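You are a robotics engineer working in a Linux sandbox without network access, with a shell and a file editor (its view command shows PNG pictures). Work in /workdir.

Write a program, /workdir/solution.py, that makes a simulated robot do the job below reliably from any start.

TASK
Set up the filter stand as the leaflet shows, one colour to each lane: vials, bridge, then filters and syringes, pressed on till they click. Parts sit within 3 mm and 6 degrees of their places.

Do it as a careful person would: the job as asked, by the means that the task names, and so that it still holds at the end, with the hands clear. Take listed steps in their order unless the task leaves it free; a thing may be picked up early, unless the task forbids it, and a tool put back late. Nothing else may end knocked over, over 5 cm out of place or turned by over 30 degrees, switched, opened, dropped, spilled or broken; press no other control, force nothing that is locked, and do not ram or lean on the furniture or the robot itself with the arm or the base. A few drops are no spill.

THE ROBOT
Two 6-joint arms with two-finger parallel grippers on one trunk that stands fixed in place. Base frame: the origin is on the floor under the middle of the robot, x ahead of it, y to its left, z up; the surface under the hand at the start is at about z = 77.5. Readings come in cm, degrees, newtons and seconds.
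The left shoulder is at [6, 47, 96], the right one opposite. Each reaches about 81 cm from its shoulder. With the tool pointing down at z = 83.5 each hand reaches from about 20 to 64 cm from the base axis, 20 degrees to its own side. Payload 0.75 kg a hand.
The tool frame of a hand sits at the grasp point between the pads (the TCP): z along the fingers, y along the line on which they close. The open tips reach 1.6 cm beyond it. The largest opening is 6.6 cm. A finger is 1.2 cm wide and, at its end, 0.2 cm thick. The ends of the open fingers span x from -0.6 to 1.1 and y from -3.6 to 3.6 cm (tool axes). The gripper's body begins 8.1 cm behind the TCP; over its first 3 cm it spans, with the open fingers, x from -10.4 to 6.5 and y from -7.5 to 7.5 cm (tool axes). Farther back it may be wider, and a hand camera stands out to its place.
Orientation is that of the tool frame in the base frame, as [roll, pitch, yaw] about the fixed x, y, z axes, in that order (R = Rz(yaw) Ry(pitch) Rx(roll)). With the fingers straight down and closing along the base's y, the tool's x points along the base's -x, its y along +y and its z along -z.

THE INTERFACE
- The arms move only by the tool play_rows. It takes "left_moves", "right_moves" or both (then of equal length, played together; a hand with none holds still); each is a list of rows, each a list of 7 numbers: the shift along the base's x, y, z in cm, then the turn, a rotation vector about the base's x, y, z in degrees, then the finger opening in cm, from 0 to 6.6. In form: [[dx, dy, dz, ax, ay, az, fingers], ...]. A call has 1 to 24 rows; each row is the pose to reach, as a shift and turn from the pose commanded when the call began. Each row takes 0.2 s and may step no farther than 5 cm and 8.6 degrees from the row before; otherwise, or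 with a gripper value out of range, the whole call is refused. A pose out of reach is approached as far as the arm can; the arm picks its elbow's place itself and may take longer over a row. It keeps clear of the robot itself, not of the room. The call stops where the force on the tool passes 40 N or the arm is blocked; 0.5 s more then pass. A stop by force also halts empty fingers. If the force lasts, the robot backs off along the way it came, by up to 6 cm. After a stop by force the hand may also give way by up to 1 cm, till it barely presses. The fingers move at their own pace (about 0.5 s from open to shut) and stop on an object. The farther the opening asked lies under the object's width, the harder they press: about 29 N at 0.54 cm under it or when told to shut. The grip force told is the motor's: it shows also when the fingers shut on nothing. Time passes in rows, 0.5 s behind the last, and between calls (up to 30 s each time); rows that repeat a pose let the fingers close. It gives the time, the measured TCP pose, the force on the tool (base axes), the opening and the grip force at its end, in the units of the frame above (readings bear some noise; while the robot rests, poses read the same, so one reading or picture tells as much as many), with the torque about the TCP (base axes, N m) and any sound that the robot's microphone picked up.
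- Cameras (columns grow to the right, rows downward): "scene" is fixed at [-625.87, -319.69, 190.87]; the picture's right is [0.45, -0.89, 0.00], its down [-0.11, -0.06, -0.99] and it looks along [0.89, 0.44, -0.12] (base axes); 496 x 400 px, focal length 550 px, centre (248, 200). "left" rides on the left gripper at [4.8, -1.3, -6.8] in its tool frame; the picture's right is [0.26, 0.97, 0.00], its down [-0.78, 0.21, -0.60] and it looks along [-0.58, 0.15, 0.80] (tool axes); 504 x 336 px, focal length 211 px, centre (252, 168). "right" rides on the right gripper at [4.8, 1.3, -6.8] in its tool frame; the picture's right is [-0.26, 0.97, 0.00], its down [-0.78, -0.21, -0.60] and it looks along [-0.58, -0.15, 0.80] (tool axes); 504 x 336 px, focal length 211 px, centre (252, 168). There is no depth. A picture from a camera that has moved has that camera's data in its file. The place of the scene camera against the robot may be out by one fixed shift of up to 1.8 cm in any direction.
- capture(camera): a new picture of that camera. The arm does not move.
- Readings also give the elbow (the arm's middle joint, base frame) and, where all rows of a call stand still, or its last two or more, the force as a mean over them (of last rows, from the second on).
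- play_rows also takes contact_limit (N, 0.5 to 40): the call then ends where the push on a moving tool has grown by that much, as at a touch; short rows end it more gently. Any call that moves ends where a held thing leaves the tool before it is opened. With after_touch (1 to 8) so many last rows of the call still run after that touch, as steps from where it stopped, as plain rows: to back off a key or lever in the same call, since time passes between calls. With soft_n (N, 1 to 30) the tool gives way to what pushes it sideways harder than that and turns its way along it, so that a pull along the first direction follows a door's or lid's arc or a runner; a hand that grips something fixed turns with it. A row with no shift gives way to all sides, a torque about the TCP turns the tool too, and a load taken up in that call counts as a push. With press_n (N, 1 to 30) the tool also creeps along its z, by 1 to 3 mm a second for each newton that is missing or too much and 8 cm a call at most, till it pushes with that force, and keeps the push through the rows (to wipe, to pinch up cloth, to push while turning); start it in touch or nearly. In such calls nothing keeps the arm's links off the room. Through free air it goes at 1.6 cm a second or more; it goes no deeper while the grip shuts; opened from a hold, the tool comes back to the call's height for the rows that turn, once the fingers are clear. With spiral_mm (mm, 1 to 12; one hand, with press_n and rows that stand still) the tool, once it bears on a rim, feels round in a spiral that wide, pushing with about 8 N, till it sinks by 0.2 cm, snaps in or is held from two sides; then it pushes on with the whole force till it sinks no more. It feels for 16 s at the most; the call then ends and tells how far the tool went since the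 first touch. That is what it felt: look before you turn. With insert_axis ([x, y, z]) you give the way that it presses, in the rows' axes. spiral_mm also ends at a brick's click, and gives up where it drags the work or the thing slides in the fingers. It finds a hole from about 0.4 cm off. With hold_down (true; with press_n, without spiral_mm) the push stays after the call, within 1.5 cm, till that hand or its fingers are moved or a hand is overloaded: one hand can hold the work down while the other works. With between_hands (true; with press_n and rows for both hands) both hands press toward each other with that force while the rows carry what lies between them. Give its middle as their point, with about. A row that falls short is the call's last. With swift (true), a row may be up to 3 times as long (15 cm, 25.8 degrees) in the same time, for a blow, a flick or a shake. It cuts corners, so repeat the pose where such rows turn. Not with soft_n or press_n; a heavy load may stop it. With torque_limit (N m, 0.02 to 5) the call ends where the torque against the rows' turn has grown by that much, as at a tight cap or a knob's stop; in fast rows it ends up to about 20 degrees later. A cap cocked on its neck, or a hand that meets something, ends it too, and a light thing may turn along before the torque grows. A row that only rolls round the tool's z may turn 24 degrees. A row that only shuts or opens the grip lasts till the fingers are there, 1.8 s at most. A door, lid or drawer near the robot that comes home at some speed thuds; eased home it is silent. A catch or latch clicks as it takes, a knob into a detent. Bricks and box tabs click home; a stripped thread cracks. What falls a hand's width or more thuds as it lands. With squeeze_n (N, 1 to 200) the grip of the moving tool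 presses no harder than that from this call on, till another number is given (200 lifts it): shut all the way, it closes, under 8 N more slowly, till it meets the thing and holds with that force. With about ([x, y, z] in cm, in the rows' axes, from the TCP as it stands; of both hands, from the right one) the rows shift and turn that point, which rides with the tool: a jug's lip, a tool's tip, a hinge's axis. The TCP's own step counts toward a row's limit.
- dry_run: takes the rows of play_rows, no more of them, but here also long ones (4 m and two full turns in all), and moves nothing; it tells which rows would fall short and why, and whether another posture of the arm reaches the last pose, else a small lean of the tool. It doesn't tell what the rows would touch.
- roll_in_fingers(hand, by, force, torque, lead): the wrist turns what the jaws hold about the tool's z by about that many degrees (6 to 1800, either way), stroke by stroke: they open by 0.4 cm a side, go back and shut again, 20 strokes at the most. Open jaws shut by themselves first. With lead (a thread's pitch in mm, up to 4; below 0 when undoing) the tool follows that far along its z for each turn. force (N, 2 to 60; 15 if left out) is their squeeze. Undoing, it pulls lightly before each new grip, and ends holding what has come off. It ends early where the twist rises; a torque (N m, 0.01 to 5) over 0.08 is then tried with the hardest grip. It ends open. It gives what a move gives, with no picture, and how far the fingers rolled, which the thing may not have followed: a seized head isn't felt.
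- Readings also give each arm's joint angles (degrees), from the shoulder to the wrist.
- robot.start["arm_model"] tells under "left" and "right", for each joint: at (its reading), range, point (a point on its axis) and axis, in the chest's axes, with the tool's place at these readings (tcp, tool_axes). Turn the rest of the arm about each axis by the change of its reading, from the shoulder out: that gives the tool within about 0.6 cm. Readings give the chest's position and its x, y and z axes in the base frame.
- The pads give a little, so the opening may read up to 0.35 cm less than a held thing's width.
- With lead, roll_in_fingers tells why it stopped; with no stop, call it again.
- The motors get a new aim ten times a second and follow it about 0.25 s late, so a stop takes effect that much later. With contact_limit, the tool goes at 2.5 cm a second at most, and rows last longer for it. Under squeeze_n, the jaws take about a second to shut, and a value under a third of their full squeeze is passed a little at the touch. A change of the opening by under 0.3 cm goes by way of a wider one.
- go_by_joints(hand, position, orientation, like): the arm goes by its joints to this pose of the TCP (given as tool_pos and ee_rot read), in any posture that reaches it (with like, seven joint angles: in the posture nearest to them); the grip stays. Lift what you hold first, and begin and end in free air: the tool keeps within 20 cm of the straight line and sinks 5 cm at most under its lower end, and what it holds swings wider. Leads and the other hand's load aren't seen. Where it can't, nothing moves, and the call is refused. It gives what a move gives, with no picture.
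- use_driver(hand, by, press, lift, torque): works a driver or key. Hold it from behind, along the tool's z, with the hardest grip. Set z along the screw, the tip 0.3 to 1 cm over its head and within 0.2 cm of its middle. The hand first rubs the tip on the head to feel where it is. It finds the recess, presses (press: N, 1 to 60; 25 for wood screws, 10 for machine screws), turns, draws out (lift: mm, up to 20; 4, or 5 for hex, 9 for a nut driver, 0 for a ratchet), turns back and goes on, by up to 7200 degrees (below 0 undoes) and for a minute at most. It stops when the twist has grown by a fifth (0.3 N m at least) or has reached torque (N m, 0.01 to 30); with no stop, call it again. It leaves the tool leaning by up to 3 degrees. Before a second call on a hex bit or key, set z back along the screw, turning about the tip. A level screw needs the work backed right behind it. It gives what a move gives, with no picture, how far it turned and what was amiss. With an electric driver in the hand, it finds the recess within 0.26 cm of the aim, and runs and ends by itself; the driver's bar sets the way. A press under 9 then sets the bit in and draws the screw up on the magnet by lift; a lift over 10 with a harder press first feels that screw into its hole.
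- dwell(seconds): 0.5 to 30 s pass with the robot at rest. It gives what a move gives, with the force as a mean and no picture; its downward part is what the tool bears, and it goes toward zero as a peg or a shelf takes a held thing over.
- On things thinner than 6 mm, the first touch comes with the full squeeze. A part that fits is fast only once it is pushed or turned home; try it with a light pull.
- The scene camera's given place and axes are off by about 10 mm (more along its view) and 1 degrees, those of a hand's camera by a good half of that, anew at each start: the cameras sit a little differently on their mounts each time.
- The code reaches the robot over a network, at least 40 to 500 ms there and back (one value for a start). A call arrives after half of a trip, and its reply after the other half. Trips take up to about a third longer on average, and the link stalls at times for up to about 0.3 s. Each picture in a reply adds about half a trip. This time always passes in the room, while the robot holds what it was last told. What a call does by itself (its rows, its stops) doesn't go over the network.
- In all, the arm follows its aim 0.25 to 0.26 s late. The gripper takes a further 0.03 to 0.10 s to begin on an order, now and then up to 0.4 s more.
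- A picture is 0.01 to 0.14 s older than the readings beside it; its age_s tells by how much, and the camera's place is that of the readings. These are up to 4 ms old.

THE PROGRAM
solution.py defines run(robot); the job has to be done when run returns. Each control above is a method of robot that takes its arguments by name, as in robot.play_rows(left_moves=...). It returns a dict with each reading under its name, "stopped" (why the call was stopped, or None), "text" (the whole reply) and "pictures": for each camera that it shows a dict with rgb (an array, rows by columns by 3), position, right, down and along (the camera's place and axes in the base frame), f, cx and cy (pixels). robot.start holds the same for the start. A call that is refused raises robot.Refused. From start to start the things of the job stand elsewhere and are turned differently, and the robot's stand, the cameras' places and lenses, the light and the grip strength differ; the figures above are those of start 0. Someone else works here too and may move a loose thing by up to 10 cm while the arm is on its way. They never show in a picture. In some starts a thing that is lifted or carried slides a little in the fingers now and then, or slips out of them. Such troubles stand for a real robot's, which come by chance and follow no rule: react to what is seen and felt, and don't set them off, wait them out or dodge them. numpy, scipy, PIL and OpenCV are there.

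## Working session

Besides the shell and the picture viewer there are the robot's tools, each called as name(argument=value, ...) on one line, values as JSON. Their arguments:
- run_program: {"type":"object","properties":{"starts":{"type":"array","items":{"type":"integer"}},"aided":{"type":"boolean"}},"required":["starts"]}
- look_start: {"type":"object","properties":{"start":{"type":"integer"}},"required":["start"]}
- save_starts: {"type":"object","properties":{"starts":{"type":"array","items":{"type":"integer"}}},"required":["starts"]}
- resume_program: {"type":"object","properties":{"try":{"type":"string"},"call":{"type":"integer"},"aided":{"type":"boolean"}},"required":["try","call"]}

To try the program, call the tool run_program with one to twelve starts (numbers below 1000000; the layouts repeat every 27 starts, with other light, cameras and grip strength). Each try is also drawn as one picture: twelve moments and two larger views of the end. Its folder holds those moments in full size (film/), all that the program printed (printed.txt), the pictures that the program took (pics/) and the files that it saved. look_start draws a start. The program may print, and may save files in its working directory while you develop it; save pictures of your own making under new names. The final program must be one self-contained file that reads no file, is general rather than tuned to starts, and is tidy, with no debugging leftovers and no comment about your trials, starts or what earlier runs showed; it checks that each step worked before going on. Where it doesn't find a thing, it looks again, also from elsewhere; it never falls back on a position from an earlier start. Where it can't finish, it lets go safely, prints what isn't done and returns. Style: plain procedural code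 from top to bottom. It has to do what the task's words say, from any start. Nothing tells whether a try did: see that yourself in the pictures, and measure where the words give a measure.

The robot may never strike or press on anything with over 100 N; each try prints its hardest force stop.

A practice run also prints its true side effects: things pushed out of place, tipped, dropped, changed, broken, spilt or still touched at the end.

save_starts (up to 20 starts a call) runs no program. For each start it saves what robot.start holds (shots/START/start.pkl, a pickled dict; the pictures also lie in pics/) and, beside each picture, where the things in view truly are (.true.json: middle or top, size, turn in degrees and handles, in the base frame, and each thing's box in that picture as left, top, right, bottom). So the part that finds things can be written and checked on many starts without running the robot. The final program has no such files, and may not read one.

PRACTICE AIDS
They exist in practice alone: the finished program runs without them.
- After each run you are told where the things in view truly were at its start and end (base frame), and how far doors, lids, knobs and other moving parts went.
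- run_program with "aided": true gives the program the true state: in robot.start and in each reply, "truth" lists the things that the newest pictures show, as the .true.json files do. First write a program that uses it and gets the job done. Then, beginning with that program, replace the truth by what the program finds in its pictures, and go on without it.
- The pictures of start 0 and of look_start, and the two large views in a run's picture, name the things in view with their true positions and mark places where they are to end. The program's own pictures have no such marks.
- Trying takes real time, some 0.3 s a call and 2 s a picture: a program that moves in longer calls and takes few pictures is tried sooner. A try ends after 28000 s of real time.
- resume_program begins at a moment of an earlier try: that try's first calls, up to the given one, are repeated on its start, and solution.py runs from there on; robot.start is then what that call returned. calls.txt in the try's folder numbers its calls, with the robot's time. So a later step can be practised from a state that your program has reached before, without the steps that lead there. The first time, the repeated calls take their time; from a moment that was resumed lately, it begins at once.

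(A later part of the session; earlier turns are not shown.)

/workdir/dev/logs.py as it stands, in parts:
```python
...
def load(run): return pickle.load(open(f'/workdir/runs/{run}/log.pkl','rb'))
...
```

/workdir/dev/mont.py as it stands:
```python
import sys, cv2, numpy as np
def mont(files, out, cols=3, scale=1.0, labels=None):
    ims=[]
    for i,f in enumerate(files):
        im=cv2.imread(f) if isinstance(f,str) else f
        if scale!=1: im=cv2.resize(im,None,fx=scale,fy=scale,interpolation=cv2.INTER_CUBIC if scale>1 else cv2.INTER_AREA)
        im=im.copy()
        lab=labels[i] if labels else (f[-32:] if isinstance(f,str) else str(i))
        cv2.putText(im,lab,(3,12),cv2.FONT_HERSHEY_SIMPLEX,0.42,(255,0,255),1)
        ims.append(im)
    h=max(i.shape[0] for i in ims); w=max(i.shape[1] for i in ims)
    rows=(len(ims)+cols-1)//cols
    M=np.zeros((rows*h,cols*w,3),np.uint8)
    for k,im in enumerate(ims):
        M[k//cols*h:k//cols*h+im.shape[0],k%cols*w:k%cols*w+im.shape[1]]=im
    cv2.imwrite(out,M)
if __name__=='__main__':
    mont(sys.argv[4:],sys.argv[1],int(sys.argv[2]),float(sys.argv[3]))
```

```bash
cd /workdir && ls; ls runs | tail -30; ls dev; cat dev/tail.py; cat dev/res.py; cat dev/x10.py
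```

```text
dev
mk.sh
pics
runs
shots
solution.py
src
start0
view
023_start27
023_start29
023_start31
023_start34
023_start35
023_start38
023_start40
023_start45
023_start49
023_start51
024_start3
025_start55
025_start56
025_start58
025_start60
025_start73
026_start3
027_start109
027_start112
027_start114
027_start115
027_start116
027_start118
027_start119
027_start121
027_start122
027_start127
027_start131
027_start134
028_start112
a2.py
a3.py
a4.py
an.py
ba.py
base.py
beliefs.py
body_run.py
c1.pkl
c1.py
d1.py
d2.py
d3.py
d4.py
d5.py
d6.py
d7.py
d8.py
dims.pkl
dims.py
e1.py
e2.py
e3.py
e4.py
e5.py
e6.py
ed.py
f1.py
f2.py
f3.py
f4.py
f5.py
f6.py
fake.py
ffit.pkl
ffit.py
ffit0.pkl
hue.py
kfit.py
kin.py
lay.pkl
lay2.py
layouts.py
lib.py
logs.py
mk.sh
mon.pkl
mont.py
ov.py
par.sh
r1.py
r2.py
res.py
s1.py
show.py
src_025
stiff.py
t1.py
t10.py
t11.py
t12.py
t2.py
t3.py
t4.py
t5.py
t6.py
t7.py
t8.py
t9.py
tail.py
v_base.py
wrap.py
x1.py
x10.py
x2.py
x3.py
x4.py
x5.py
x6.py
x7.py
x8.py
x9.py
x_base.py
x_vis.py
z1.py
z2.py
z3.py


# ---- dev only
import pickle, time, traceback, copy
np.set_printoptions(precision=2, suppress=True, linewidth=200)
LOG, TRACE = [], []
def say(*a): TRACE.append('%3d %s' % (len(LOG) - 1, ' '.join(str(v) for v in a)))
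class Spy:
    def __init__(s, r): s.r = r; s.start = r.start; s.Refused = r.Refused; LOG.append(('start', {}, dict(r.start)))
    def __getattr__(s, name):
        def f(**kw):
            try: r = getattr(s.r, name)(**kw)
            except s.r.Refused as e: say('REFUSED', name, e); raise
            LOG.append((name, kw, dict(r)))
            if name != 'capture':
                old = {h: dict(a) for h, a in ARMS.items()}; n0 = len(SOUNDS); note(r); del SOUNDS[n0:]
                LOG[-1][2]['state'] = {n: where(n) for n in known() if root(n) in ARMS}
                for h in ARMS: ARMS[h].update(old[h])
            if r.get('stopped') or r.get('heard') or 'out of reach' in r['text']: say('   !!', name, r.get('stopped'), r.get('heard'), 'REACH' * ('out of reach' in r['text']))
            return r
        return f
def _traced(fname):
    g = globals()[fname]
    def f(*a, **k):
        t = time.process_time(); say(' ' * _traced.d + fname, *[v for v in a if isinstance(v, (str, float, int))]); _traced.d += 1
        try: r = g(*a, **k)
        finally: _traced.d -= 1
        n = len(TRACE)
        if fname in ('look', 'survey'):
            LOG[-1][2]['belief'] = copy.deepcopy(({n: (t['on'], t['pose']) for n, t in THINGS.items()}, {h: {k: v for k, v in a.items() if k != 'picture'} for h, a in ARMS.items()}, COV.copy(), BARE.copy()))
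        out = ''.join(sorted(''.join(w[0] for w in n.split()) + ' ' for n in r)) if isinstance(r, set) else ' '.join(''.join(w[0] for w in n.split()) + '!' * (not v) for n, v in r.items() if v is not None) if isinstance(r, dict) else '' if fname == 'survey' else [v for v in r if isinstance(v, (str, float, int))] if isinstance(r, tuple) else r
        if TRACE[-1].split()[1] == fname and '->' not in TRACE[-1]: TRACE[-1] += ' -> %s' % (out,)
        else: say(' ' * _traced.d + fname, '->', out)
        return r
    globals()[fname] = f
_traced.d = 0
for _f in 'survey look take fit_part deliver lower set_down snap_in put_away search'.split():
    if _f in globals() and _f != 'put': _traced(_f)
_travel = travel
def travel(h, pose):
    r = _travel(h, pose)
    if not r: say('   travel FAILED', h, pose[0])
    return r
_take = take
def take(h, name, twist, hold):
    g = applied(where(name), twist, hold); say('  plan', h, name, 'at', where(name)[0], 'tilt %.0f az %.0f' % (np.degrees(np.arccos(-g[1][2, 2])), bearing(np.cross(g[1][:, 1], UP))))
    return _take(h, name, twist, hold)
_put = put
def put(name, on, pose, sigma):
    if on is None and 'belief' in str([k for r in LOG[:30] for k in r[2]]): say('   put', name, pose[0], 'was', where(name)[0] if THINGS[name]['pose'] is not None else None)
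    _put(name, on, pose, sigma)
_run = run
def run(robot):
    try: _run(Spy(robot))
    except Exception: traceback.print_exc(); TRACE.append(traceback.format_exc())
    finally:
        pickle.dump(LOG, open('log.pkl', 'wb')); open('trace.txt', 'w').write('\n'.join(TRACE) + '\n')
        print('calls', len(LOG), 'cpu %.0f' % time.process_time(), 'heard', [r.get('heard') for n, k, r in LOG if r.get('heard')])

import pickle
def resume(robot, tag, i):
    L = pickle.load(open('/workdir/runs/%s/log.pkl' % tag, 'rb'))
    ROBOT['it'] = robot; begin(L[0][2])
    j = max(j for j in range(i + 1) if 'belief' in L[j][2]); T, A, C = L[j][2]['belief'][:3]
    for n, (on, pose) in T.items(): THINGS[n].update(on=on, pose=pose)
    for h in A: ARMS[h].update(A[h])
    COV[:] = C
    if len(L[j][2]['belief']) > 3: BARE[:] = L[j][2]['belief'][3]
    for n, kw, r in L[j + 1:i + 1]:
        for h in ARMS:
            if h + '_moves' in kw:
                w = np.array(kw[h + '_moves'][-1]); p, R = chain(h, ARMS[h]['command'])[:2]
                ARMS[h].update(command=joints(h, p + w[:3], turn(w[3:6]) @ R), grip=w[6], lead=np.zeros(6))
    for h in ARMS:
        k = max(k for k in range(i + 1) if L[k][0] == 'capture' and L[k][1]['camera'] == h)
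        ARMS[h]['picture'] = picture(h, L[k][2]['pictures'][h])
    note(robot.start if 'left_tool_pos' in robot.start else L[i - 1][2])
    say('resumed', tag, i, 'pos diff', [norm(read_pose(L[i][2], h)[0] - chain(h, ARMS[h]['q'])[0]) for h in ARMS if L[i][0] != 'capture'])

def run(robot):
    resume(robot, '027_start112', 309)
    h, name = 'right', 'blue syringe'; place = seat(name); g = seat_pose(place); A = rz(bearing(g[0] - shoulder(h)))
    def st(): p = where(name); return np.r_[(p[0] - g[0]) @ A, np.degrees(p[1][:, 2] @ A)[:2]]
    def lagq(): return (ARMS[h]['q'] - ARMS[h]['command'] - friction(h, ARMS[h]['q'])[0])[:5]
    R = where(name)[1]; twist = rz(bearing((g[1].T @ R)[:, 0]))
    def jaws(rise): return backed(applied(seat_pose(place), twist, invert(THINGS[name]['pose'])), 0, rise)
    loose = True
    for H, c, way in [(1.5, 1, 0), (9, 0, 1), (1.5, 0, 2), (9, 1, 3), (1.5, 1, 0), (1.5, .5, 1), (4, 1, 2), (1.5, 1, 3), (1.5, 1.5, 0)]:
        glide(h, jaws(H), .6)
        for _ in range(2): glide(h, swung(h, jaws(1.5 * (1 - c)), 1.5 * c), .6)
        SOUNDS.clear(); print('H', H, 'c', c, 'hover', st())
        lower(h, name, g[0] + .72 * UP, 1.3); print('   ', st(), lagq(), SOUNDS)
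        for _ in range(2):
            if not SOUNDS: sink(h, .25); print('    more', st(), lagq(), SOUNDS)
        if SOUNDS == ['snap']:
            for _ in range(2): inch(h, np.array([0, -.15, 0, 0, 0, 0]))
            print('    relaxed', st(), lagq(), SOUNDS)
            for k in range(14):
                inch(h, np.array([[.08, 0, 0, 0, 0, 0], [-.08, 0, 0, 0, 0, 0], [0, -.15, .25, 0, 0, 0], [0, .15, -.25, 0, 0, 0]][way]))
                if 'pop' in SOUNDS: break
                last = st(), lagq()
            print('    side', way, k, last, '->', st(), SOUNDS)
            if 'pop' not in SOUNDS: break
```

```bash
cd /workdir && cat dev/d7.py dev/d8.py dev/an.py; ls runs/027_start112; cat runs/027_start112/printed.txt | tail -40
```

```text
exec(open('/workdir/dev/an.py').read())
for tag in sys.argv[1:]:
    L=loadlog(tag); C=commands(L)
    for i,(n,kw,r) in enumerate(L):
        if n!='play_rows' or 'snap' not in str(r.get('heard')): continue
        names=[k for k in r['state'] if os.environ.get('K','syringe') in k]
        if not names: continue
        name=names[0]; j=restore(L,i); h=C[i][0]; g=seat_pose(seat(name)); A=rz(bearing(where(name)[0]-shoulder(h)))
        def st(k):
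            p=L[k][2]['state'][name]; return np.r_[(p[0]-g[0])@A, np.degrees(p[1][:,2]@A)[:2]]
        sag,band=friction(h,C[i-1][2]); e=(C[i-1][2]-C[i-1][1]-sag)
        R=chain(h,C[i][2])[1]
        k0=max(k for k in range(j+1,i) if st(k)[2]>.6)
        print(tag[-3:],i,h[0],'tilt%.0f az%+.0f r%.0f'%(np.degrees(np.arccos(-R[2,2])),wrap(bearing(R[:,2])-bearing(A[:,0])),norm((g[0]-shoulder(h))[:2])),'n%d'%(i-k0),'mouth',st(k0)[:2],'before',st(i-1),'after',st(i),'dq',e[[0,1,2,3,4]],'POP'*('pop' in r['heard']))
exec(open('/workdir/dev/an.py').read())
tag=sys.argv[1]; L=loadlog(tag); C=commands(L)
for sp in sys.argv[2:]:
  a,b=map(int,sp.split('-'))
  for i in range(a,b+1):
    n,kw,r=L[i]
    if n!='play_rows' or not r['state']: continue
    name=list(r['state'])[0]; restore(L,i); h=C[i][0]; g=seat_pose(seat(name)); A=rz(bearing(g[0]-shoulder(h))); p=r['state'][name]
    sag,band=friction(h,C[i][2]); e=C[i][2]-C[i][1]-sag
    T=[(x['name'][:4],x['centre'],x['foot_top_z'][0],x['tilt']) for x in r.get('truth',[]) if x['name'] in('disc filter','sample syringe') and norm(np.array(x['centre'][:2])-g[0][:2])<1.5]
    print(i,np.r_[(p[0]-g[0])@A, np.degrees(p[1][:,2]@A)[:2]],'e',e[:5],T,r.get('heard') or '')
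exec(open('/workdir/dev/lib.py').read())
def restore(L,i):
    begin(L[0][2])
    for j in range(i,-1,-1):
        if 'belief' in L[j][2]:
            T,A,C=L[j][2]['belief'][:3]
            for n,(on,pose) in T.items(): THINGS[n].update(on=on,pose=pose)
            for h in A: ARMS[h].update(pickle.loads(pickle.dumps(A[h])))
            COV[:]=C; return j
def tr(r,name):
    k=THINGS[name]['kind']; p=r['state'][name][0] if name in r.get('state',{}) else where(name)[0]
    c=[x for x in r.get('truth',[]) if TN.get(x['name'])==k]
    return min(c,key=lambda x:norm(p-np.r_[x['centre'][:2],x['foot_top_z'][0]])) if c else None
if __name__=='__main__' and len(sys.argv)>2 and sys.argv[0].endswith('an.py'):
    L=loadlog(sys.argv[1])
    for span_ in sys.argv[2:]:
      a,b=map(int,span_.split('-')); lastq={}
      for i in range(a,b+1):
        n,kw,r=L[i]; restore(L,i)
        if n=='capture': print(i,'capture'); continue
        h='left' if 'left_moves' in kw or kw.get('hand')=='left' else 'right'
        q=joints(h,*read_pose(r,h)); s='%d %s %2d dq %s F %s op %.2f'%(i,h[0],len(kw.get(h+'_moves',[])),q-lastq.get(h,q),np.round(r[h+'_wrist_force']),r[h+'_opening']); lastq[h]=q
        for name,p in r['state'].items():
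            if THINGS[seat(name)[0]]['pose'] is None: continue
            g=seat_pose(seat(name)); s+=' | est %s tilt %.1f'%(p[0]-g[0],np.degrees(np.arccos(min(1,p[1][2,2]))))
            x=tr(r,name); st=[y for y in r.get('truth',[]) if y['name']=='filter stand']; st=st or [y for y in alltruth(L[:i]) if y['name']=='filter stand'][-1:]
            if x and st:
                c=THINGS[name]['colour']; gx=np.array(st[0]['centre'][:2])+rz(bearing(where('stand')[1][:,0]))[:2,0]*(LANES[c] if c is not None else 0)
                z0={'vial':.65,'bridge':7.1,'filter':9.95,'syringe':12.08}[THINGS[name]['kind']]+TABLE
                s+=' true %s t%s'%(np.r_[x['centre'][:2]-gx,x['foot_top_z'][0]-z0],x['tilt'])
        print(s.replace('[ ','[').replace('  ',' ').replace('  ',' '),r.get('heard') or '')
def commands(L):
    cmd={h:read_pose(L[0][2],h) for h in ARMS}; out={}
    for i,(n,kw,r) in enumerate(L):
        if n=='go_by_joints': cmd[kw['hand']]=(np.array(kw['position']),Rot.from_euler('xyz',kw['orientation'],degrees=True).as_matrix())
        if n=='play_rows':
            for h in ARMS:
                if h+'_moves' in kw:
                    w=np.array(kw[h+'_moves'][-1]); cmd[h]=(cmd[h][0]+w[:3],turn(w[3:6])@cmd[h][1]); out[i]=(h,joints(h,*cmd[h]),joints(h,*read_pose(r,h)),len(kw[h+'_moves']))
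    return out
def scatter(x,y,c=None,label='',xl=None,yl=None,w=400,hh=300):
    im=np.full((hh,w,3),255,np.uint8); xl=xl or (min(x),max(x)); yl=yl or (min(y),max(y))
    X=lambda a,b:(int(35+(a-xl[0])/(xl[1]-xl[0])*(w-45)),int(hh-20-(b-yl[0])/(yl[1]-yl[0])*(hh-40)))
    for lim,ax in((xl,0),(yl,1)):
        st=min([s for s in(.01,.02,.05,.1,.2,.5,1,2,5,10,20,50) if (lim[1]-lim[0])/s<9])
        for v in np.arange(np.ceil(lim[0]/st)*st,lim[1],st):
            a,b=(X(v,yl[0]),X(v,yl[1])) if ax==0 else (X(xl[0],v),X(xl[1],v)); cv2.line(im,a,b,(150,)*3 if abs(v)<1e-9 else (225,)*3); cv2.putText(im,'%g'%round(v,3),(a[0]-10,a[1]+14) if ax==0 else (2,a[1]+4),0,.35,(0,0,0))
    c=np.zeros(len(x)) if c is None else np.array(c,float); C=cv2.applyColorMap((255*(c-c.min())/(np.ptp(c)+1e-9)).astype(np.uint8),cv2.COLORMAP_JET)[:,0]
    for a,b,k in zip(x,y,C): cv2.circle(im,X(a,b),2,k.tolist(),-1)
    cv2.putText(im,label,(40,14),0,.45,(0,0,0)); return im
calls.txt
film
film.png
log.pkl
pics
printed.txt
solution.py
trace.txt
Not fitted: green syringe, blue syringe
calls 980 cpu 80 heard ['snap', 'snap', 'snap', 'snap', 'snap, pop', 'snap, pop', 'snap', 'snap']
```

```bash
cd /workdir && cat dev/lib.py; python3 dev/d7.py 027_start112 027_start114 027_start119 027_start131 027_start116 027_start109 027_start127 027_start134 027_start115 027_start118 027_start121 027_start122; python3 - <<'E'
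import pickle
L=pickle.load(open('/workdir/runs/027_start112/log.pkl','rb'))
for i,(n,k,r) in enumerate(L):
    if r.get('heard') and 'pop' in r['heard']:
        print(i, r['text'][:1500]); break
E
```

```text
import sys,glob,pickle,time,os
import numpy as np
sys.path.insert(0,'/workdir/dev')
from mont import mont
for f in sorted(glob.glob('/workdir/src/*.py')): exec(compile(open(f).read(),f,'exec'))
np.set_printoptions(precision=2, suppress=True, linewidth=220)
TN={'filter stand':'stand','port bridge':'bridge','collecting vial':'vial','disc filter':'filter','sample syringe':'syringe','filter block':'filter block','syringe block':'syringe block'}
def loadlog(pre): return pickle.load(open(sorted(glob.glob('/workdir/runs/'+pre+'*'))[0]+'/log.pkl','rb'))
def alltruth(L):
    T={}
    for n,kw,r in L:
        for x in r.get('truth',[]): T[x['name'],round(x['centre'][0]/1.5),round(x['centre'][1]/1.5)]=x
    return list(T.values())
def overlay(pic,s=2,names=None):
    im=cv2.resize(cv2.cvtColor((255*(pic['img']/255.)**.8).astype(np.uint8),cv2.COLOR_RGB2BGR),None,fx=s,fy=s,interpolation=cv2.INTER_CUBIC)
    items=[(finger_outline(pic.get('op',ARMS[pic['hand']]['opening'])),invert(ARMS[pic['hand']]['camera']))]
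    for name in names or known():
        rel=relation(pic,name)[0]; items.append((viewer(pic,name)(rel),rel))
    for E,rel in items:
        for p in project(E[0]@rel[1].T+rel[0],pic['lens']):
            if np.abs(p).max()<2000: cv2.circle(im,(int((p[0]+.5)*s),int((p[1]+.5)*s)),1 if s>1 else 0,(255,0,255),-1)
    return cv2.rotate(im,cv2.ROTATE_180)
112 309 r tilt66 az-12 r76 n4 mouth [0.04 0.06] before [-0.   -0.05  0.11  1.3   0.21] after [ 0.04 -0.04  0.02  1.29  0.05] dq [-0.   -1.52 -0.24 -0.13  0.11] POP
112 563 r tilt57 az-18 r73 n5 mouth [ 0.11 -0.07] before [ 0.   -0.04  0.1   1.21  0.06] after [0.   0.05 0.03 1.52 0.26] dq [-0.03 -1.71  0.13 -0.26 -0.08] POP
112 940 r tilt57 az+20 r70 n4 mouth [0.05 0.05] before [ 0.02  0.    0.21  1.32 -0.16] after [-0.07 -0.01  0.01  1.89 -0.24] dq [-0.13 -1.55  0.05  0.18  0.31] 
112 975 r tilt48 az+14 r67 n5 mouth [-0.   -0.15] before [ 0.07 -0.12  0.13  1.16  0.  ] after [ 0.03 -0.1   0.05  1.3  -0.1 ] dq [-0.02 -1.77  0.1  -0.29 -0.07] 
114 465 r tilt76 az-16 r77 n5 mouth [-0.09  0.02] before [-0.04 -0.03  0.1   0.73 -0.03] after [-0.06  0.01 -0.    0.98 -0.04] dq [ 0.04 -1.42 -0.38 -0.34  0.08] POP
119 681 r tilt47 az+19 r65 n4 mouth [0.04 0.04] before [-0.02  0.05  0.14  1.57 -0.13] after [-0.01  0.05  0.06  1.57 -0.13] dq [-0.18 -1.17 -0.41  0.1   0.45] 
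119 710 r tilt49 az-17 r62 n4 mouth [-0.06 -0.03] before [-0.15 -0.05  0.19  1.21 -0.15] after [-0.05 -0.    0.02  1.23 -0.08] dq [-0.24 -1.38  0.11  0.49 -0.19] POP
119 1034 r tilt40 az+10 r59 n5 mouth [-0.03 -0.04] before [-0.02  0.01  0.13  1.55  0.32] after [-0.03  0.02  0.05  1.56  0.24] dq [-0.23 -1.54 -0.21  0.4   0.42] 
119 1064 r tilt57 az+46 r69 n4 mouth [0.06 0.07] before [-0.05  0.01  0.11  1.16  0.08] after [-0.02  0.01  0.    1.09  0.16] dq [-0.24 -1.37 -0.68 -0.37  0.57] 
131 308 r tilt48 az+8 r68 n5 mouth [-0.04 -0.03] before [-0.01 -0.01  0.16  1.47  0.21] after [ 0.02 -0.    0.07  1.49  0.14] dq [ 0.01 -1.24 -0.44  0.05  0.11] 
131 336 r tilt41 az+3 r64 n4 mouth [-0.07 -0.06] before [-0.12 -0.01  0.14  1.87 -0.39] after [-0.02 -0.04  0.06  1.77 -0.39] dq [-0.07 -1.34 -0.33  0.01  0.07] 
131 366 r tilt48 az+23 r60 n4 mouth [0.02 0.  ] before [0.04 0.04 0.27 1.39 0.01] after [-0.02 -0.02  0.06  1.65  0.19] dq [ 0.02 -1.07 -0.3   0.22 -0.03] 
131 389 r tilt40 az+16 r56 n3 mouth [-0.1  -0.04] before [-0.01 -0.05  0.25  1.38  0.32] after [-0.04 -0.08  0.02  1.72  0.26] dq [-0.05 -1.03 -0.17  0.37 -0.07] 
127 338 r tilt54 az+72 r59 n5 mouth [-0.1  -0.11] before [-0.04 -0.08  0.15  1.29  0.13] after [-0.01 -0.06  0.04  1.19 -0.14] dq [ 0.03 -1.28 -0.34 -0.28 -0.24] 
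134 375 l tilt47 az+80 r54 n4 mouth [ 0.01 -0.03] before [ 0.01 -0.01  0.13  1.2   0.37] after [ 0.03 -0.07 -0.01  1.27  0.35] dq [ 0.   -1.2  -0.03  0.27 -0.12] 
134 431 l tilt59 az-37 r69 n5 mouth [-0.07 -0.04] before [-0.09  0.06  0.02  1.22 -0.03] after [-0.1   0.05 -0.05  1.27  0.06] dq [ 0.04 -1.75  0.48  0.04 -0.31] 
134 457 l tilt61 az-59 r64 n6 mouth [-0.07  0.  ] before [-0.02 -0.01  0.03  1.4   0.53] after [ 0.02 -0.02 -0.06  1.12  0.78] dq [-0.02 -1.56 -0.14 -0.17 -0.08] 
115 346 r tilt45 az+1 r71 n5 mouth [ 0.   -0.04] before [-0.01 -0.05  0.13  0.41  1.13] after [ 0.06 -0.03  0.05  0.72  1.07] dq [-0.02 -1.7   0.07  0.05 -0.34] 
115 566 r tilt44 az+13 r70 n5 mouth [ 0.01 -0.02] before [ 0.01 -0.02  0.14  0.99  0.01] after [0.   0.   0.07 1.09 0.01] dq [-0.02 -1.47 -0.15  0.31 -0.04] 
115 590 r tilt45 az+21 r70 n3 mouth [ 0.09 -0.01] before [0.12 0.01 0.55 0.28 0.44] after [-0.01  0.01  0.04  0.92  0.41] dq [-0.04 -1.52 -0.15  0.14 -0.28] 
121 357 r tilt48 az-24 r62 n3 mouth [ 0.09 -0.05] before [-0.06 -0.    0.15  0.41  1.14] after [-0.03 -0.01  0.01  0.4   1.14] dq [-0.1  -1.25 -0.29  0.39 -0.09] 
121 381 r tilt56 az-18 r71 n5 mouth [0.01 0.02] before [-0.07  0.02  0.11  1.23 -0.09] after [-0.09  0.02  0.02  1.35 -0.06] dq [-0.06 -1.81 -0.06  0.39 -0.24] 
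121 606 r tilt54 az-52 r65 n5 mouth [ 0.04 -0.02] before [ 0.   -0.03  0.1   0.83  0.3 ] after [-0.   -0.02 -0.01  0.95  0.27] dq [ 0.04 -1.28 -0.38  0.21  0.  ] 
309 time_s: 562.6
left_tool_pos: [20.87, 30.35, 108.29]
left_ee_rot: [-178.7, 5.5, 138.0]
left_wrist_force: [0.0, 0.6, -0.2]
left_wrist_torque: [0.01, 0.0, -0.02]
left_opening: 4.58
left_finger_force: 0.0
left_joint angles: [47.6, -29.2, 0.0, 113.3, 0.7, 90.4, 5.5]
left_elbow: [-0.41, 54.0, 125.1]
right_tool_pos: [49.34, 15.68, 95.88]
right_ee_rot: [-169.8, 65.4, -125.2]
right_wrist_force: [-0.4, -2.5, 2.9]
right_wrist_torque: [0.23, -0.02, 0.21]
right_opening: 1.54
right_finger_force: 30.9
right_joint angles: [59.0, 58.0, 0.0, 37.3, -36.6, 24.0, 35.9]
right_elbow: [20.71, -22.52, 106.81]
right joints allow a turn about the tool's z of: [140.0, -210.0]
chest position: [-0.01, -0.0, 96.01]
chest axes: [[1.0, 0.0, 0.0], [0.0, 1.0, 0.0], [0.0, 0.0, 1.0]]
heard: snap, pop
```

```bash
cd /workdir && ls runs | head -30; python3 - <<'E'
import pickle,glob,numpy as np
for d in sorted(glob.glob('/workdir/runs/0[0-2]*')):
    try: L=pickle.load(open(d+'/log.pkl','rb'))
    except Exception as e: continue
    try:
        H=[(i,x[2].get('heard')) for i,x in enumerate(L) if isinstance(x[2],dict) and x[2].get('heard')]
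    except Exception as e: print(d,'fmt'); continue
    if any('pop' in str(h) for i,h in H): print(d[-14:],H)
E
```

```text
002_start1
004_start0
005_start0
006_start1
006_start5
007_start1
008_start1
009_start1
010_start5
011_start5
012_start5
013_start5
014_start5
015_start5
016_start5
017_start5
018_start5
019_start5
020_start5
021_start5
022_start33
022_start37
023_start27
023_start29
023_start31
023_start34
023_start35
023_start38
023_start40
023_start45
/workdir/runs/004_start0 fmt
/workdir/runs/005_start0 fmt
/workdir/runs/006_start1 fmt
/workdir/runs/006_start5 fmt
/workdir/runs/007_start1 fmt
/workdir/runs/008_start1 fmt
/workdir/runs/009_start1 fmt
/workdir/runs/010_start5 fmt
/workdir/runs/011_start5 fmt
/workdir/runs/012_start5 fmt
/workdir/runs/013_start5 fmt
/workdir/runs/014_start5 fmt
/workdir/runs/015_start5 fmt
/workdir/runs/016_start5 fmt
/workdir/runs/017_start5 fmt
/workdir/runs/018_start5 fmt
/workdir/runs/019_start5 fmt
/workdir/runs/020_start5 fmt
/workdir/runs/021_start5 fmt
s/027_start112 [(197, 'snap'), (225, 'snap'), (252, 'snap'), (281, 'snap'), (309, 'snap, pop'), (563, 'snap, pop'), (940, 'snap'), (975, 'snap')]
s/027_start114 [(190, 'snap'), (219, 'snap'), (250, 'snap'), (276, 'snap'), (465, 'snap, pop')]
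s/027_start116 [(236, 'snap'), (268, 'snap'), (292, 'snap'), (321, 'snap'), (979, 'thud'), (1018, 'pop')]
s/027_start119 [(571, 'snap'), (596, 'snap'), (625, 'snap'), (653, 'snap'), (681, 'snap'), (710, 'snap, pop'), (1034, 'snap'), (1064, 'snap')]
s/028_start112 [(0, 'snap, pop')]
```

```bash
cd /workdir && ls runs/020_start5 runs/021_start5; cat runs/020_start5/printed.txt | head -70; tail -30 runs/020_start5/solution.py; cat runs/028_start112/printed.txt
```

```text
runs/020_start5:
calls.txt
film
film.png
log.pkl
printed.txt
solution.py

runs/021_start5:
calls.txt
film
film.png
log.pkl
pics
printed.txt
solution.py
147 side 0.15 [-0.2  -0.2   2.17] ([45.1, -4.6, 95.7], -73.0, 0) ([45.1, -4.6, 88.9], -55.0, 0) ([45.4, -2.1, 86.4], -97.0, 0) ([45.5, -2.0, 82.5], -97.0, 0) pop [6.5, 12.8, -2.5]
148 back [-0.15 -0.13  2.27] ([45.2, -4.5, 95.8], -73.0, 0) ([45.2, -4.5, 89.0], -55.0, 0) ([45.4, -2.1, 86.4], -97.0, 0) ([45.5, -2.0, 82.5], -97.0, 0) None [-5.4, -10.8, 0.6]
149 lift [-0.27  0.09 11.27] ([45.0, -4.5, 104.8], -73.0, 0) ([45.0, -4.5, 98.1], -55.0, 0) ([45.4, -2.1, 86.4], -97.0, 0) ([45.5, -2.0, 82.5], -97.0, 0) None [0.9, 0.7, -6.4]
153  settled 2 [-0.03 -0.02 -0.2 ] [-0.06  0.16  0.11]
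154 press [-0.23 -0.16  2.64] ([45.1, -4.6, 96.2], -73.0, 1) ([45.1, -4.6, 89.4], -55.0, 0) ([45.4, -2.1, 86.4], -97.0, 0) ([45.5, -2.0, 82.5], -97.0, 0) None [-4.2, -7.5, -0.3]
155 press [-0.19 -0.21  2.26] ([45.2, -4.6, 95.8], -73.0, 1) ([45.2, -4.6, 89.0], -56.0, 1) ([45.4, -2.1, 86.4], -97.0, 0) ([45.5, -2.0, 82.5], -97.0, 0) None [-2.1, -2.4, 4.2]
156 press [-0.2  -0.19  2.16] ([45.2, -4.5, 95.7], -73.0, 0) ([45.2, -4.6, 88.9], -56.0, 0) ([45.4, -2.1, 86.4], -97.0, 0) ([45.5, -2.0, 82.5], -97.0, 0) snap [-4.3, -5.7, 4.0]
    if not free: R=target[1]@H[1].T
    return target[0]-R@H[0],R
def part(h): return compose(now(h),G['hold'])
def press(h,depth,ff=5):
    A=G[h]; q=A['q']; sag,band=edges(h,q); J=jacobian(h,q); tau=J[2]*57.3/100*-ff
    dq=np.degrees(tau/np.array([1e9,1e9,290,130,130,130])); n=int(np.ceil(depth/.2)); qs=[]
    for k in range(1,n+1):
        x=q-sag+dq*min(1,1.6*k/n); x[1]+=band[1]+depth*k/n/-J[2,1]; qs.append(x)
    return rows(h,qs+[qs[-1]],'press')
def run(robot):
    begin(robot,resume=('019_start5',146))
    try:
        h='right'; B=G['B']; F=G['F']; p,R=now(h)
        def tell(t,r): print(G['n'],t,(part(h)[0]-F[0])@rz(25),*[truth(r,k,p)[1:] for k in('sample','disc','bridge','stand')],r.get('heard'),r[h+'_wrist_force']); return r.get('heard')
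        for d in (.15,.3,.45,.6,.8,1.1,1.5):
            if tell('side %.2f'%d,line(h,p+B[1]@[d,0,0],R,.15,quiet=True)): break
        tell('back',line(h,p+[0,0,.2],R,.3,quiet=True))
        tell('lift',line(h,p+[0,0,9],R,1,quiet=True))
        line(h,p+[0,0,2],R,1,quiet=True); line(h,p+[0,0,1.1],R,.4,quiet=True); settle(h,p+[0,0,1.1],R)
        for k in range(8):
            if tell('press',press(h,.3 if k<5 else .3*(k-3),1)): return
        tell('open',grip(h,4.3)); p,R=now(h); line(h,p-rz(25)@[4,0,0],R)
        R=tool_rot(15,62); c=F[0]+[0,0,1.7]-R@[.25,0,.5]
        line(h,c-rz(15)@[4,0,-.5],R); line(h,c,R,.7); settle(h,c,R); tell('grip',grip(h,0)); c=now(h)[0]
        if tell('press',press(h,.8,3)): return
        if tell('up',line(h,c+[0,0,1.2],R,.4)): return
        for k in range(6):
            if tell('press',press(h,.3 if k<4 else .3*(k-2),1)): return
    finally:
        save()
H 1.5 c 1 hover [ 0.14 -0.12  1.52 -0.48  0.23]
    [0.01 0.01 0.08 0.32 0.26] [-0.   -1.79 -0.39 -0.32  0.09] []
    more [ 0.01  0.   -0.01  0.5   0.59] [-0.05 -1.87 -0.48  0.35  0.  ] []
    more [ 0.03  0.   -0.    0.4   0.42] [-0.07 -2.07 -0.45  0.32 -0.11] []
H 9 c 0 hover [-0.05  0.1   1.48  0.59  0.15]
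    [0.08 0.03 0.   1.08 0.48] [ 0.   -2.11 -0.06 -0.28 -0.52] []
    more [ 0.07  0.03 -0.    1.26  0.57] [-0.04 -2.2  -0.34  0.62 -0.36] []
    more [ 0.09  0.02 -0.01  1.19  0.43] [ 0.01 -2.3  -0.47  0.03 -0.2 ] []
H 1.5 c 0 hover [0.02 0.05 1.65 0.4  0.19]
    [-0.09  0.04  0.01  1.41  0.21] [ 0.08 -1.8  -0.22 -0.65  0.12] []
    more [-0.1   0.04  0.01  1.58  0.52] [-0.01 -2.03 -0.2   0.45 -0.07] []
    more [-0.07  0.05  0.02  1.49  0.31] [-0.01 -2.19 -0.25  0.31 -0.07] []
H 9 c 1 hover [ 0.01  0.09  1.2  -0.3  -0.09]
    [ 0.07 -0.21  0.69 -0.18  0.42] [ 0.05 -1.94 -0.14 -0.53 -0.01] []
    more [ 0.07 -0.19  0.68 -0.17  0.18] [ 0.05 -2.07 -0.26 -0.43  0.11] []
    more [ 0.09 -0.18  0.68 -0.09  0.34] [-0.   -2.21 -0.39  0.36  0.01] []
H 1.5 c 1 hover [ 0.06 -0.09  1.67 -0.58  0.07]
    [-0.06  0.02  0.08  0.51  0.02] [-0.02 -1.84 -0.18  0.66  0.03] []
    more [-0.05  0.01 -0.01  0.42  0.14] [ 0.02 -2.   -0.01 -0.16 -0.11] []
    more [ 0.02 -0.01 -0.02  0.32  0.14] [ 0.03 -1.96 -0.38 -0.29 -0.01] []
H 1.5 c 0.5 hover [-0.1   0.06  1.15  0.3   0.18]
    [0.06 0.   0.01 0.7  0.34] [ 0.01 -2.07  0.16 -0.31 -0.16] []
    more [ 0.07 -0.   -0.    0.71  0.22] [ 0.01 -2.17  0.   -0.29 -0.04] []
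    more [ 0.08 -0.01 -0.01  0.62  0.17] [ 0.03 -2.35  0.03 -0.69 -0.07] []
H 4 c 1 hover [ 0.13  0.02  1.66 -0.78 -0.04]
    [-0.01  0.02  0.    0.42 -0.03] [-0.   -2.05 -0.07  0.12  0.12] []
    more [ 0.01  0.02 -0.01  0.42  0.34] [ 0.03 -2.18 -0.13 -0.03  0.08] []
    more [ 0.04  0.03 -0.    0.31  0.3 ] [ 0.01 -2.37 -0.06 -0.05 -0.12] []
H 1.5 c 1 hover [ 0.07  0.12  1.64 -0.69 -0.12]
    [ 0.04  0.04 -0.    0.21  0.1 ] [-0.05 -2.32  0.23 -0.07 -0.42] []
    more [ 0.04  0.02 -0.    0.31  0.18] [-0.03 -2.36 -0.11  0.13 -0.12] []
    more [ 0.05  0.02 -0.02  0.3  -0.1 ] [-0.08 -2.52 -0.17  0.46 -0.13] []
H 1.5 c 1.5 hover [ 0.06  0.05  1.46 -0.99 -0.27]
    [ 0.08  0.03 -0.01 -0.09  0.22] [-0.02 -2.17  0.14  0.75 -0.19] []
    more [ 0.1   0.02 -0.   -0.28 -0.01] [-0.04 -2.38  0.25  0.26 -0.35] []
    more [ 0.14  0.01 -0.   -0.38  0.06] [-0.03 -2.52  0.23 -0.03 -0.43] []
calls 178 cpu 2 heard ['snap, pop']
```

```bash
cd /workdir && python3 dev/d8.py 027_start112 300-345 | cut -c1-230; python3 - <<'E'
import pickle,numpy as np
L=pickle.load(open('/workdir/runs/028_start112/log.pkl','rb'))
for i,(n,k,r) in enumerate(L[:60]):
    print(i,n,r.get('right_tool_pos'),[(x['name'][:4],x['centre'],x['tilt'],x.get('turn')) for x in r.get('truth',[]) if x['name'] in('disc filter','sample syringe') and np.hypot(x['centre'][0]-49.5,x['centre'][1]-15.7)<2.5],r.get('right_wrist_force'))
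E
```

```text
300 [-0.03  0.16  1.24  0.79  0.06] e [-0.09  0.1  -0.12  0.64  0.41] [('samp', [49.4, 15.5, 96.9], 90.8, 1)] 
301 [ 0.01 -0.09  1.37  0.78  0.19] e [ 0.12  0.18 -0.28  1.32  0.51] [('samp', [49.7, 15.4, 97.0], 90.9, 1)] 
302 [0.05 0.03 1.5  0.4  0.23] e [-0.08  0.04 -0.29 -0.05  0.33] [('samp', [49.6, 15.4, 97.2], 91.1, 1)] 
303 [0.09 0.   1.17 0.51 0.1 ] e [ 0.06 -1.2  -0.51 -0.2   0.32] [('samp', [49.6, 15.5, 96.8], 90.7, 1)] 
304 [ 0.01  0.13  0.67  1.09 -0.07] e [ 0.06 -1.14 -0.48  0.85  0.37] [('samp', [49.5, 15.5, 96.4], 90.3, 1)] 
305 [0.04 0.06 0.69 0.9  0.02] e [ 0.04 -1.37 -0.32  0.21  0.16] [('samp', [49.6, 15.5, 96.4], 90.3, 1)] 
306 [0.01 0.03 0.59 1.1  0.3 ] e [ 0.06 -1.46 -0.4   0.25  0.31] [('samp', [49.6, 15.5, 96.2], 90.1, 1)] 
307 [-0.02  0.01  0.17  1.39  0.22] e [ 0.02 -1.38 -0.32  0.32  0.24] [('samp', [49.6, 15.4, 95.9], 89.7, 1)] 
308 [-0.   -0.05  0.11  1.3   0.21] e [-0.   -1.52 -0.24 -0.13  0.11] [('samp', [49.7, 15.4, 95.8], 89.7, 1)] 
309 [ 0.04 -0.04  0.02  1.29  0.06] e [-0.08 -1.57 -0.36  0.44 -0.07] [('samp', [49.7, 15.5, 95.7], 89.6, 1)] snap, pop
310 [-0.18  0.13  1.11  1.31  0.25] e [ 0.01  1.75 -0.97  0.69  0.97] [('samp', [49.4, 15.4, 96.8], 90.7, 1)] 
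311 [-0.07 -0.19  1.3   0.9   0.22] e [ 0.11  0.49 -0.07  0.67  0.65] [('samp', [49.8, 15.3, 97.0], 90.9, 1)] 
312 [0.15 0.08 1.77 0.2  0.19] e [-0.17  0.57 -0.39  0.69  0.47] [('samp', [49.6, 15.5, 97.5], 91.4, 0)] 
313 [0.17 0.08 1.81 0.09 0.07] e [ 0.15  0.52 -1.06  0.85  0.27] [('samp', [49.6, 15.5, 97.5], 91.4, 0)] 
314 [-0.04 -0.02  1.18  0.79 -0.02] e [ 0.11  0.49 -0.57  0.81  0.22] [('samp', [49.6, 15.4, 96.9], 90.8, 1)] 
315 [ 0.05 -0.12  1.61  0.49  0.23] e [-0.07  0.44 -0.38  0.84  0.47] [('samp', [49.7, 15.4, 97.3], 91.2, 1)] 
316 [ 0.08 -0.03  1.5   0.38  0.07] e [-0.07 -1.17 -0.41  0.83  0.08] [('samp', [49.6, 15.4, 97.2], 91.1, 0)] 
317 [ 0.03 -0.02  0.95  0.79 -0.02] e [-0.06 -1.26 -0.35  0.68  0.12] [('samp', [49.6, 15.4, 96.6], 90.5, 1)] 
318 [-0.03 -0.02  0.59  1.19 -0.03] e [-0.06 -1.18 -0.41  0.97  0.28] [('samp', [49.6, 15.4, 96.2], 90.1, 1)] 
319 [-0.04 -0.04  0.21  1.4   0.05] e [-0.03 -1.08 -0.37  0.54  0.24] [('samp', [49.7, 15.4, 95.9], 89.8, 1)] 
320 [-0.03 -0.03  0.18  1.4   0.21] e [ 0.   -1.21 -0.41  0.35  0.24] [('samp', [49.7, 15.4, 95.9], 89.7, 1)] 
321 [ 0.01 -0.05  0.13  1.21  0.25] e [ 0.03 -1.32 -0.33 -0.37  0.04] [('samp', [49.7, 15.4, 95.8], 89.7, 1)] 
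322 [ 0.02 -0.02  0.09  1.21  0.17] e [ 0.04 -1.48 -0.33 -0.38  0.02] [('samp', [49.7, 15.4, 95.8], 89.6, 1)] 
323 [ 0.01 -0.   -0.    1.4   0.51] e [ 0.05 -1.56 -0.45 -0.    0.07] [('samp', [49.6, 15.5, 95.7], 89.6, 1)] 
324 [-0.02 -0.07  2.16  0.4   0.07] e [0.04 1.27 0.29 0.06 0.08] [('samp', [49.6, 15.3, 97.8], 91.8, 0)] 
325 [-10.97  -1.1    3.63  23.16  -4.28] e [ 0.14  1.17 -0.34 -0.22 -0.22] [] 
327 [-6.05  4.31  3.1  11.99 -1.8 ] e [-0.07 -1.05 -0.17  0.03  0.47] [] 
329 [-0.05 -0.18  3.03  0.57  0.41] e [ 0.1  -1.51  0.43  0.21  0.5 ] [('samp', [49.7, 15.2, 98.7], 92.6, 1)] 
331 [-0.06 -0.07  1.21  0.82  0.06] e [ 0.   -1.21 -0.52  0.56  0.46] [('samp', [49.6, 15.3, 96.9], 90.8, 1)] 
333 [0.07 0.15 1.6  0.49 0.12] e [-0.15  0.06 -0.55  1.41  0.4 ] [('samp', [49.5, 15.5, 97.3], 91.2, 0)] 
334 [ 0.08 -0.08  1.65  0.31 -0.04] e [ 0.14 -0.04 -0.6   0.63  0.32] [('samp', [49.7, 15.4, 97.3], 91.3, 0)] 
335 [ 0.06 -0.02  1.64  0.51  0.28] e [-0.13  0.09 -0.91  0.76  0.69] [('samp', [49.6, 15.4, 97.3], 91.2, 0)] 
336 [-0.   -0.1   0.85  0.93  0.22] e [ 0.   -1.12 -0.5  -0.05  0.43] [('samp', [49.7, 15.4, 96.5], 90.4, 1)] 
337 [-0.03  0.07  0.79  1.02  0.14] e [-0.14  0.05 -0.42  0.25  0.4 ] [('samp', [49.5, 15.4, 96.5], 90.4, 1)] 
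338 [-0.01 -0.    0.74  1.   -0.06] e [ 0.07  0.03 -0.29  0.86  0.1 ] [('samp', [49.6, 15.4, 96.4], 90.3, 1)] 
339 [-0.01 -0.14  0.63  1.02  0.22] e [-0.09 -1.23 -0.3   0.    0.19] [('samp', [49.7, 15.3, 96.3], 90.2, 1)] 
340 [-0.02 -0.1   0.57  1.02  0.3 ] e [-0.03 -1.43 -0.15 -0.34  0.11] [('samp', [49.7, 15.3, 96.3], 90.2, 1)] 
341 [-0.03 -0.07  0.35  1.13  0.17] e [ 0.   -1.44 -0.16 -0.57  0.13] [('samp', [49.6, 15.3, 96.0], 89.9, 1)] 
342 [-0.1   0.01  0.07  1.5   0.05] e [-0.07 -1.58  0.05  0.54 -0.04] [('samp', [49.6, 15.4, 95.7], 89.6, 1)] 
343 [-0.08 -0.    0.06  1.6   0.14] e [-0.06 -1.57 -0.37  0.92  0.22] [('samp', [49.6, 15.4, 95.7], 89.6, 2)] 
344 [-0.04 -0.01 -0.01  1.6   0.18] e [-0.06 -1.58 -0.58  0.93  0.25] [('samp', [49.6, 15.4, 95.7], 89.6, 2)] 
345 [-0.   -0.04 -0.02  1.42  0.26] e [-0.02 -1.73 -0.53  0.05  0.16] [('samp', [49.6, 15.4, 95.7], 89.6, 1)] 
0 start [49.33, 15.66, 95.87] [('disc', [49.6, 15.3, 88.9], 1, None), ('samp', [49.7, 15.5, 95.7], 1, None)] [-0.8, -3.4, 2.4]
1 play_rows [49.1, 15.63, 97.09] [('disc', [49.4, 15.3, 90.1], 1, None), ('samp', [49.4, 15.4, 96.9], 1, None)] [3.1, 5.4, -6.1]
2 play_rows [49.33, 15.59, 97.39] [('disc', [49.8, 15.4, 90.4], 1, None), ('samp', [49.7, 15.4, 97.2], 1, None)] [10.4, 24.1, -3.4]
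3 play_rows [49.33, 15.58, 97.38] [('disc', [49.8, 15.4, 90.4], 1, None), ('samp', [49.7, 15.4, 97.2], 1, None)] [6.7, 14.4, -4.9]
4 play_rows [49.05, 15.69, 97.11] [('disc', [49.5, 15.5, 90.1], 1, None), ('samp', [49.4, 15.5, 96.9], 1, None)] [5.4, 11.8, -2.2]
5 play_rows [49.37, 15.46, 97.14] [('disc', [49.8, 15.3, 90.2], 1, None), ('samp', [49.8, 15.2, 96.9], 1, None)] [6.6, 16.6, -1.5]
6 play_rows [48.96, 15.69, 96.98] [('disc', [49.4, 15.4, 90.0], 0, None), ('samp', [49.3, 15.5, 96.8], 0, None)] [-2.0, -6.9, -2.3]
7 play_rows [49.31, 15.56, 97.26] [('disc', [49.7, 15.4, 90.3], 1, None), ('samp', [49.7, 15.3, 97.1], 1, None)] [-3.1, -7.0, -2.6]
8 play_rows [49.05, 15.66, 96.96] [('disc', [49.5, 15.4, 90.0], 0, None), ('samp', [49.4, 15.4, 96.8], 0, None)] [1.4, 2.8, -2.2]
9 play_rows [49.0, 15.67, 96.92] [('disc', [49.4, 15.4, 90.0], 0, None), ('samp', [49.4, 15.4, 96.7], 0, None)] [-4.5, -7.7, 1.0]
10 play_rows [49.34, 15.47, 97.11] [('disc', [49.8, 15.2, 90.2], 0, None), ('samp', [49.7, 15.2, 96.9], 0, None)] [-5.6, -9.9, -2.4]
11 play_rows [49.18, 15.66, 97.3] [('disc', [49.6, 15.5, 90.4], 1, None), ('samp', [49.5, 15.4, 97.1], 1, None)] [5.2, 11.2, -0.2]
12 play_rows [49.37, 15.42, 96.97] [('disc', [49.8, 15.2, 90.0], 0, None), ('samp', [49.7, 15.2, 96.8], 0, None)] [4.5, 10.6, -0.5]
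13 play_rows [49.13, 15.53, 96.88] [('disc', [49.5, 15.3, 89.9], 0, None), ('samp', [49.5, 15.3, 96.7], 0, None)] [1.6, 4.3, -0.5]
14 play_rows [49.1, 15.62, 97.19] [('disc', [49.5, 15.4, 90.2], 0, None), ('samp', [49.5, 15.4, 97.0], 0, None)] [-4.9, -11.8, -2.9]
15 play_rows [49.23, 15.56, 97.11] [('disc', [49.7, 15.4, 90.2], 0, None), ('samp', [49.6, 15.3, 96.9], 0, None)] [-0.2, -0.3, 3.9]
16 play_rows [49.16, 15.63, 96.63] [('disc', [49.5, 15.4, 89.6], 0, None), ('samp', [49.5, 15.4, 96.4], 0, None)] [-4.3, -8.5, 1.5]
17 play_rows [49.19, 15.58, 96.36] [('disc', [49.6, 15.3, 89.4], 1, None), ('samp', [49.6, 15.4, 96.2], 0, None)] [2.3, 7.0, 4.1]
18 play_rows [49.16, 15.58, 96.07] [('disc', [49.5, 15.3, 89.1], 0, None), ('samp', [49.5, 15.4, 95.9], 0, None)] [2.6, 5.6, 2.7]
19 play_rows [49.15, 15.58, 95.98] [('disc', [49.5, 15.3, 89.0], 1, None), ('samp', [49.5, 15.4, 95.8], 1, None)] [-7.5, -19.6, 2.8]
20 play_rows [49.18, 15.61, 95.95] [('disc', [49.5, 15.3, 89.0], 1, None), ('samp', [49.5, 15.4, 95.7], 1, None)] [-8.5, -17.7, 4.2]
21 play_rows [49.19, 15.61, 95.97] [('disc', [49.6, 15.3, 89.0], 1, None), ('samp', [49.5, 15.4, 95.8], 1, None)] [-2.3, -6.4, 4.7]
22 play_rows [49.19, 15.62, 95.95] [('disc', [49.6, 15.3, 89.0], 1, None), ('samp', [49.6, 15.4, 95.7], 1, None)] [-1.2, -1.2, 5.7]
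23 play_rows [49.18, 15.65, 95.85] [('disc', [49.6, 15.3, 88.9], 1, None), ('samp', [49.5, 15.4, 95.7], 1, None)] [-3.0, -2.8, 7.1]
24 play_rows [49.2, 15.65, 95.86] [('disc', [49.6, 15.3, 88.9], 1, None), ('samp', [49.6, 15.4, 95.7], 1, None)] [-2.1, -2.9, 8.0]
25 play_rows [49.17, 15.51, 104.78] [('disc', [49.5, 15.3, 97.9], 1, None), ('samp', [49.5, 15.4, 104.6], 1, None)] [-4.6, -11.4, -0.9]
26 play_rows [49.12, 15.72, 97.34] [('disc', [49.4, 15.4, 90.4], 1, None), ('samp', [49.5, 15.5, 97.2], 1, None)] [1.8, 6.0, 3.7]
27 play_rows [49.13, 15.63, 97.34] [('disc', [49.5, 15.3, 90.4], 1, None), ('samp', [49.5, 15.4, 97.2], 1, None)] [8.1, 19.6, -4.1]
28 play_rows [49.34, 15.55, 97.62] [('disc', [49.7, 15.2, 90.7], 1, None), ('samp', [49.7, 15.3, 97.4], 1, None)] [-6.6, -11.4, -2.3]
29 play_rows [49.08, 15.69, 97.7] [('disc', [49.4, 15.4, 90.8], 1, None), ('samp', [49.5, 15.5, 97.5], 1, None)] [-0.1, 2.9, -2.0]
30 play_rows [49.37, 15.55, 98.01] [('disc', [49.7, 15.2, 91.1], 1, None), ('samp', [49.8, 15.3, 97.8], 1, None)] [0.8, 1.0, -0.7]
31 play_rows [49.25, 15.65, 97.96] [('disc', [49.6, 15.4, 91.0], 1, None), ('samp', [49.6, 15.4, 97.8], 1, None)] [0.7, 1.4, -1.3]
32 play_rows [49.26, 15.62, 97.55] [('disc', [49.6, 15.3, 90.6], 1, None), ('samp', [49.6, 15.4, 97.4], 1, None)] [3.6, 6.5, 2.7]
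33 play_rows [49.19, 15.66, 96.97] [('disc', [49.5, 15.3, 90.0], 1, None), ('samp', [49.6, 15.5, 96.8], 1, None)] [-1.5, -1.5, 2.9]
34 play_rows [49.31, 15.56, 96.9] [('disc', [49.6, 15.2, 90.0], 1, None), ('samp', [49.7, 15.4, 96.7], 1, None)] [-1.2, -0.3, 0.5]
35 play_rows [49.14, 15.76, 97.25] [('disc', [49.5, 15.4, 90.3], 1, None), ('samp', [49.5, 15.5, 97.1], 1, None)] [-6.2, -15.1, -1.8]
36 play_rows [49.5, 15.51, 97.17] [('disc', [49.8, 15.2, 90.2], 1, None), ('samp', [49.9, 15.3, 97.0], 1, None)] [1.7, 3.9, -0.6]
37 play_rows [49.14, 15.76, 97.16] [('disc', [49.4, 15.4, 90.2], 1, None), ('samp', [49.5, 15.5, 97.0], 1, None)] [-1.2, -2.5, -0.8]
38 play_rows [49.36, 15.6, 97.17] [('disc', [49.7, 15.3, 90.2], 1, None), ('samp', [49.7, 15.4, 97.0], 1, None)] [0.3, 0.2, -0.4]
39 play_rows [49.47, 15.53, 96.76] [('disc', [49.8, 15.2, 89.8], 1, None), ('samp', [49.8, 15.3, 96.6], 1, None)] [1.0, 0.8, 3.8]
40 play_rows [49.15, 15.75, 96.66] [('disc', [49.5, 15.4, 89.7], 1, None), ('samp', [49.5, 15.5, 96.5], 1, None)] [4.2, 8.5, -0.7]
41 play_rows [49.28, 15.64, 96.54] [('disc', [49.5, 15.2, 89.6], 2, None), ('samp', [49.6, 15.4, 96.4], 2, None)] [-0.9, 0.8, -1.2]
42 play_rows [49.35, 15.61, 96.45] [('disc', [49.6, 15.2, 89.5], 2, None), ('samp', [49.7, 15.4, 96.3], 2, None)] [-0.2, 0.9, 3.6]
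43 play_rows [49.27, 15.66, 95.96] [('disc', [49.5, 15.2, 89.0], 2, None), ('samp', [49.6, 15.5, 95.8], 2, None)] [-5.5, -10.5, 3.3]
44 play_rows [49.29, 15.68, 95.98] [('disc', [49.6, 15.3, 89.0], 2, None), ('samp', [49.6, 15.5, 95.8], 2, None)] [-2.9, -2.4, 3.8]
45 play_rows [49.29, 15.68, 95.94] [('disc', [49.6, 15.3, 89.0], 2, None), ('samp', [49.6, 15.5, 95.7], 2, None)] [1.4, 1.8, 5.1]
46 play_rows [49.24, 15.76, 95.85] [('disc', [49.5, 15.3, 88.9], 2, None), ('samp', [49.6, 15.6, 95.7], 2, None)] [2.5, 4.4, 6.5]
47 play_rows [49.24, 15.77, 95.85] [('disc', [49.5, 15.3, 88.9], 2, None), ('samp', [49.6, 15.6, 95.7], 2, None)] [-4.3, -10.9, 5.1]
48 play_rows [49.25, 15.76, 95.86] [('disc', [49.5, 15.3, 88.9], 2, None), ('samp', [49.6, 15.6, 95.7], 2, None)] [-1.6, -2.8, 8.0]
49 play_rows [49.25, 15.78, 95.85] [('disc', [49.5, 15.3, 88.9], 2, None), ('samp', [49.6, 15.6, 95.7], 2, None)] [-7.2, -14.5, 5.9]
50 play_rows [49.28, 15.77, 95.85] [('disc', [49.5, 15.3, 88.9], 2, None), ('samp', [49.6, 15.6, 95.7], 2, None)] [-7.0, -18.3, 7.7]
51 play_rows [49.08, 15.61, 97.27] [('disc', [49.4, 15.2, 90.3], 2, None), ('samp', [49.4, 15.4, 97.1], 2, None)] [5.8, 12.2, -5.9]
52 play_rows [49.23, 15.64, 97.35] [('disc', [49.6, 15.2, 90.4], 1, None), ('samp', [49.6, 15.4, 97.2], 1, None)] [-9.0, -20.0, 1.4]
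53 play_rows [49.19, 15.64, 97.51] [('disc', [49.5, 15.3, 90.6], 1, None), ('samp', [49.6, 15.4, 97.4], 1, None)] [6.7, 12.8, -5.4]
54 play_rows [49.18, 15.69, 97.32] [('disc', [49.5, 15.4, 90.4], 1, None), ('samp', [49.5, 15.5, 97.1], 1, None)] [0.4, 1.9, 4.6]
55 play_rows [49.2, 15.64, 96.44] [('disc', [49.5, 15.2, 89.5], 2, None), ('samp', [49.5, 15.4, 96.2], 2, None)] [-9.8, -19.6, 0.9]
56 play_rows [49.23, 15.63, 96.41] [('disc', [49.5, 15.2, 89.4], 2, None), ('samp', [49.6, 15.4, 96.2], 2, None)] [-3.5, -6.9, 2.5]
57 play_rows [49.21, 15.6, 96.16] [('disc', [49.5, 15.2, 89.2], 2, None), ('samp', [49.6, 15.4, 96.0], 2, None)] [-3.1, -8.5, 2.3]
58 play_rows [49.22, 15.61, 96.05] [('disc', [49.5, 15.2, 89.1], 2, None), ('samp', [49.6, 15.4, 95.8], 2, None)] [1.3, 3.0, 3.7]
59 play_rows [49.18, 15.61, 95.88] [('disc', [49.5, 15.2, 88.9], 1, None), ('samp', [49.5, 15.4, 95.7], 2, None)] [-7.0, -15.6, 2.5]
```

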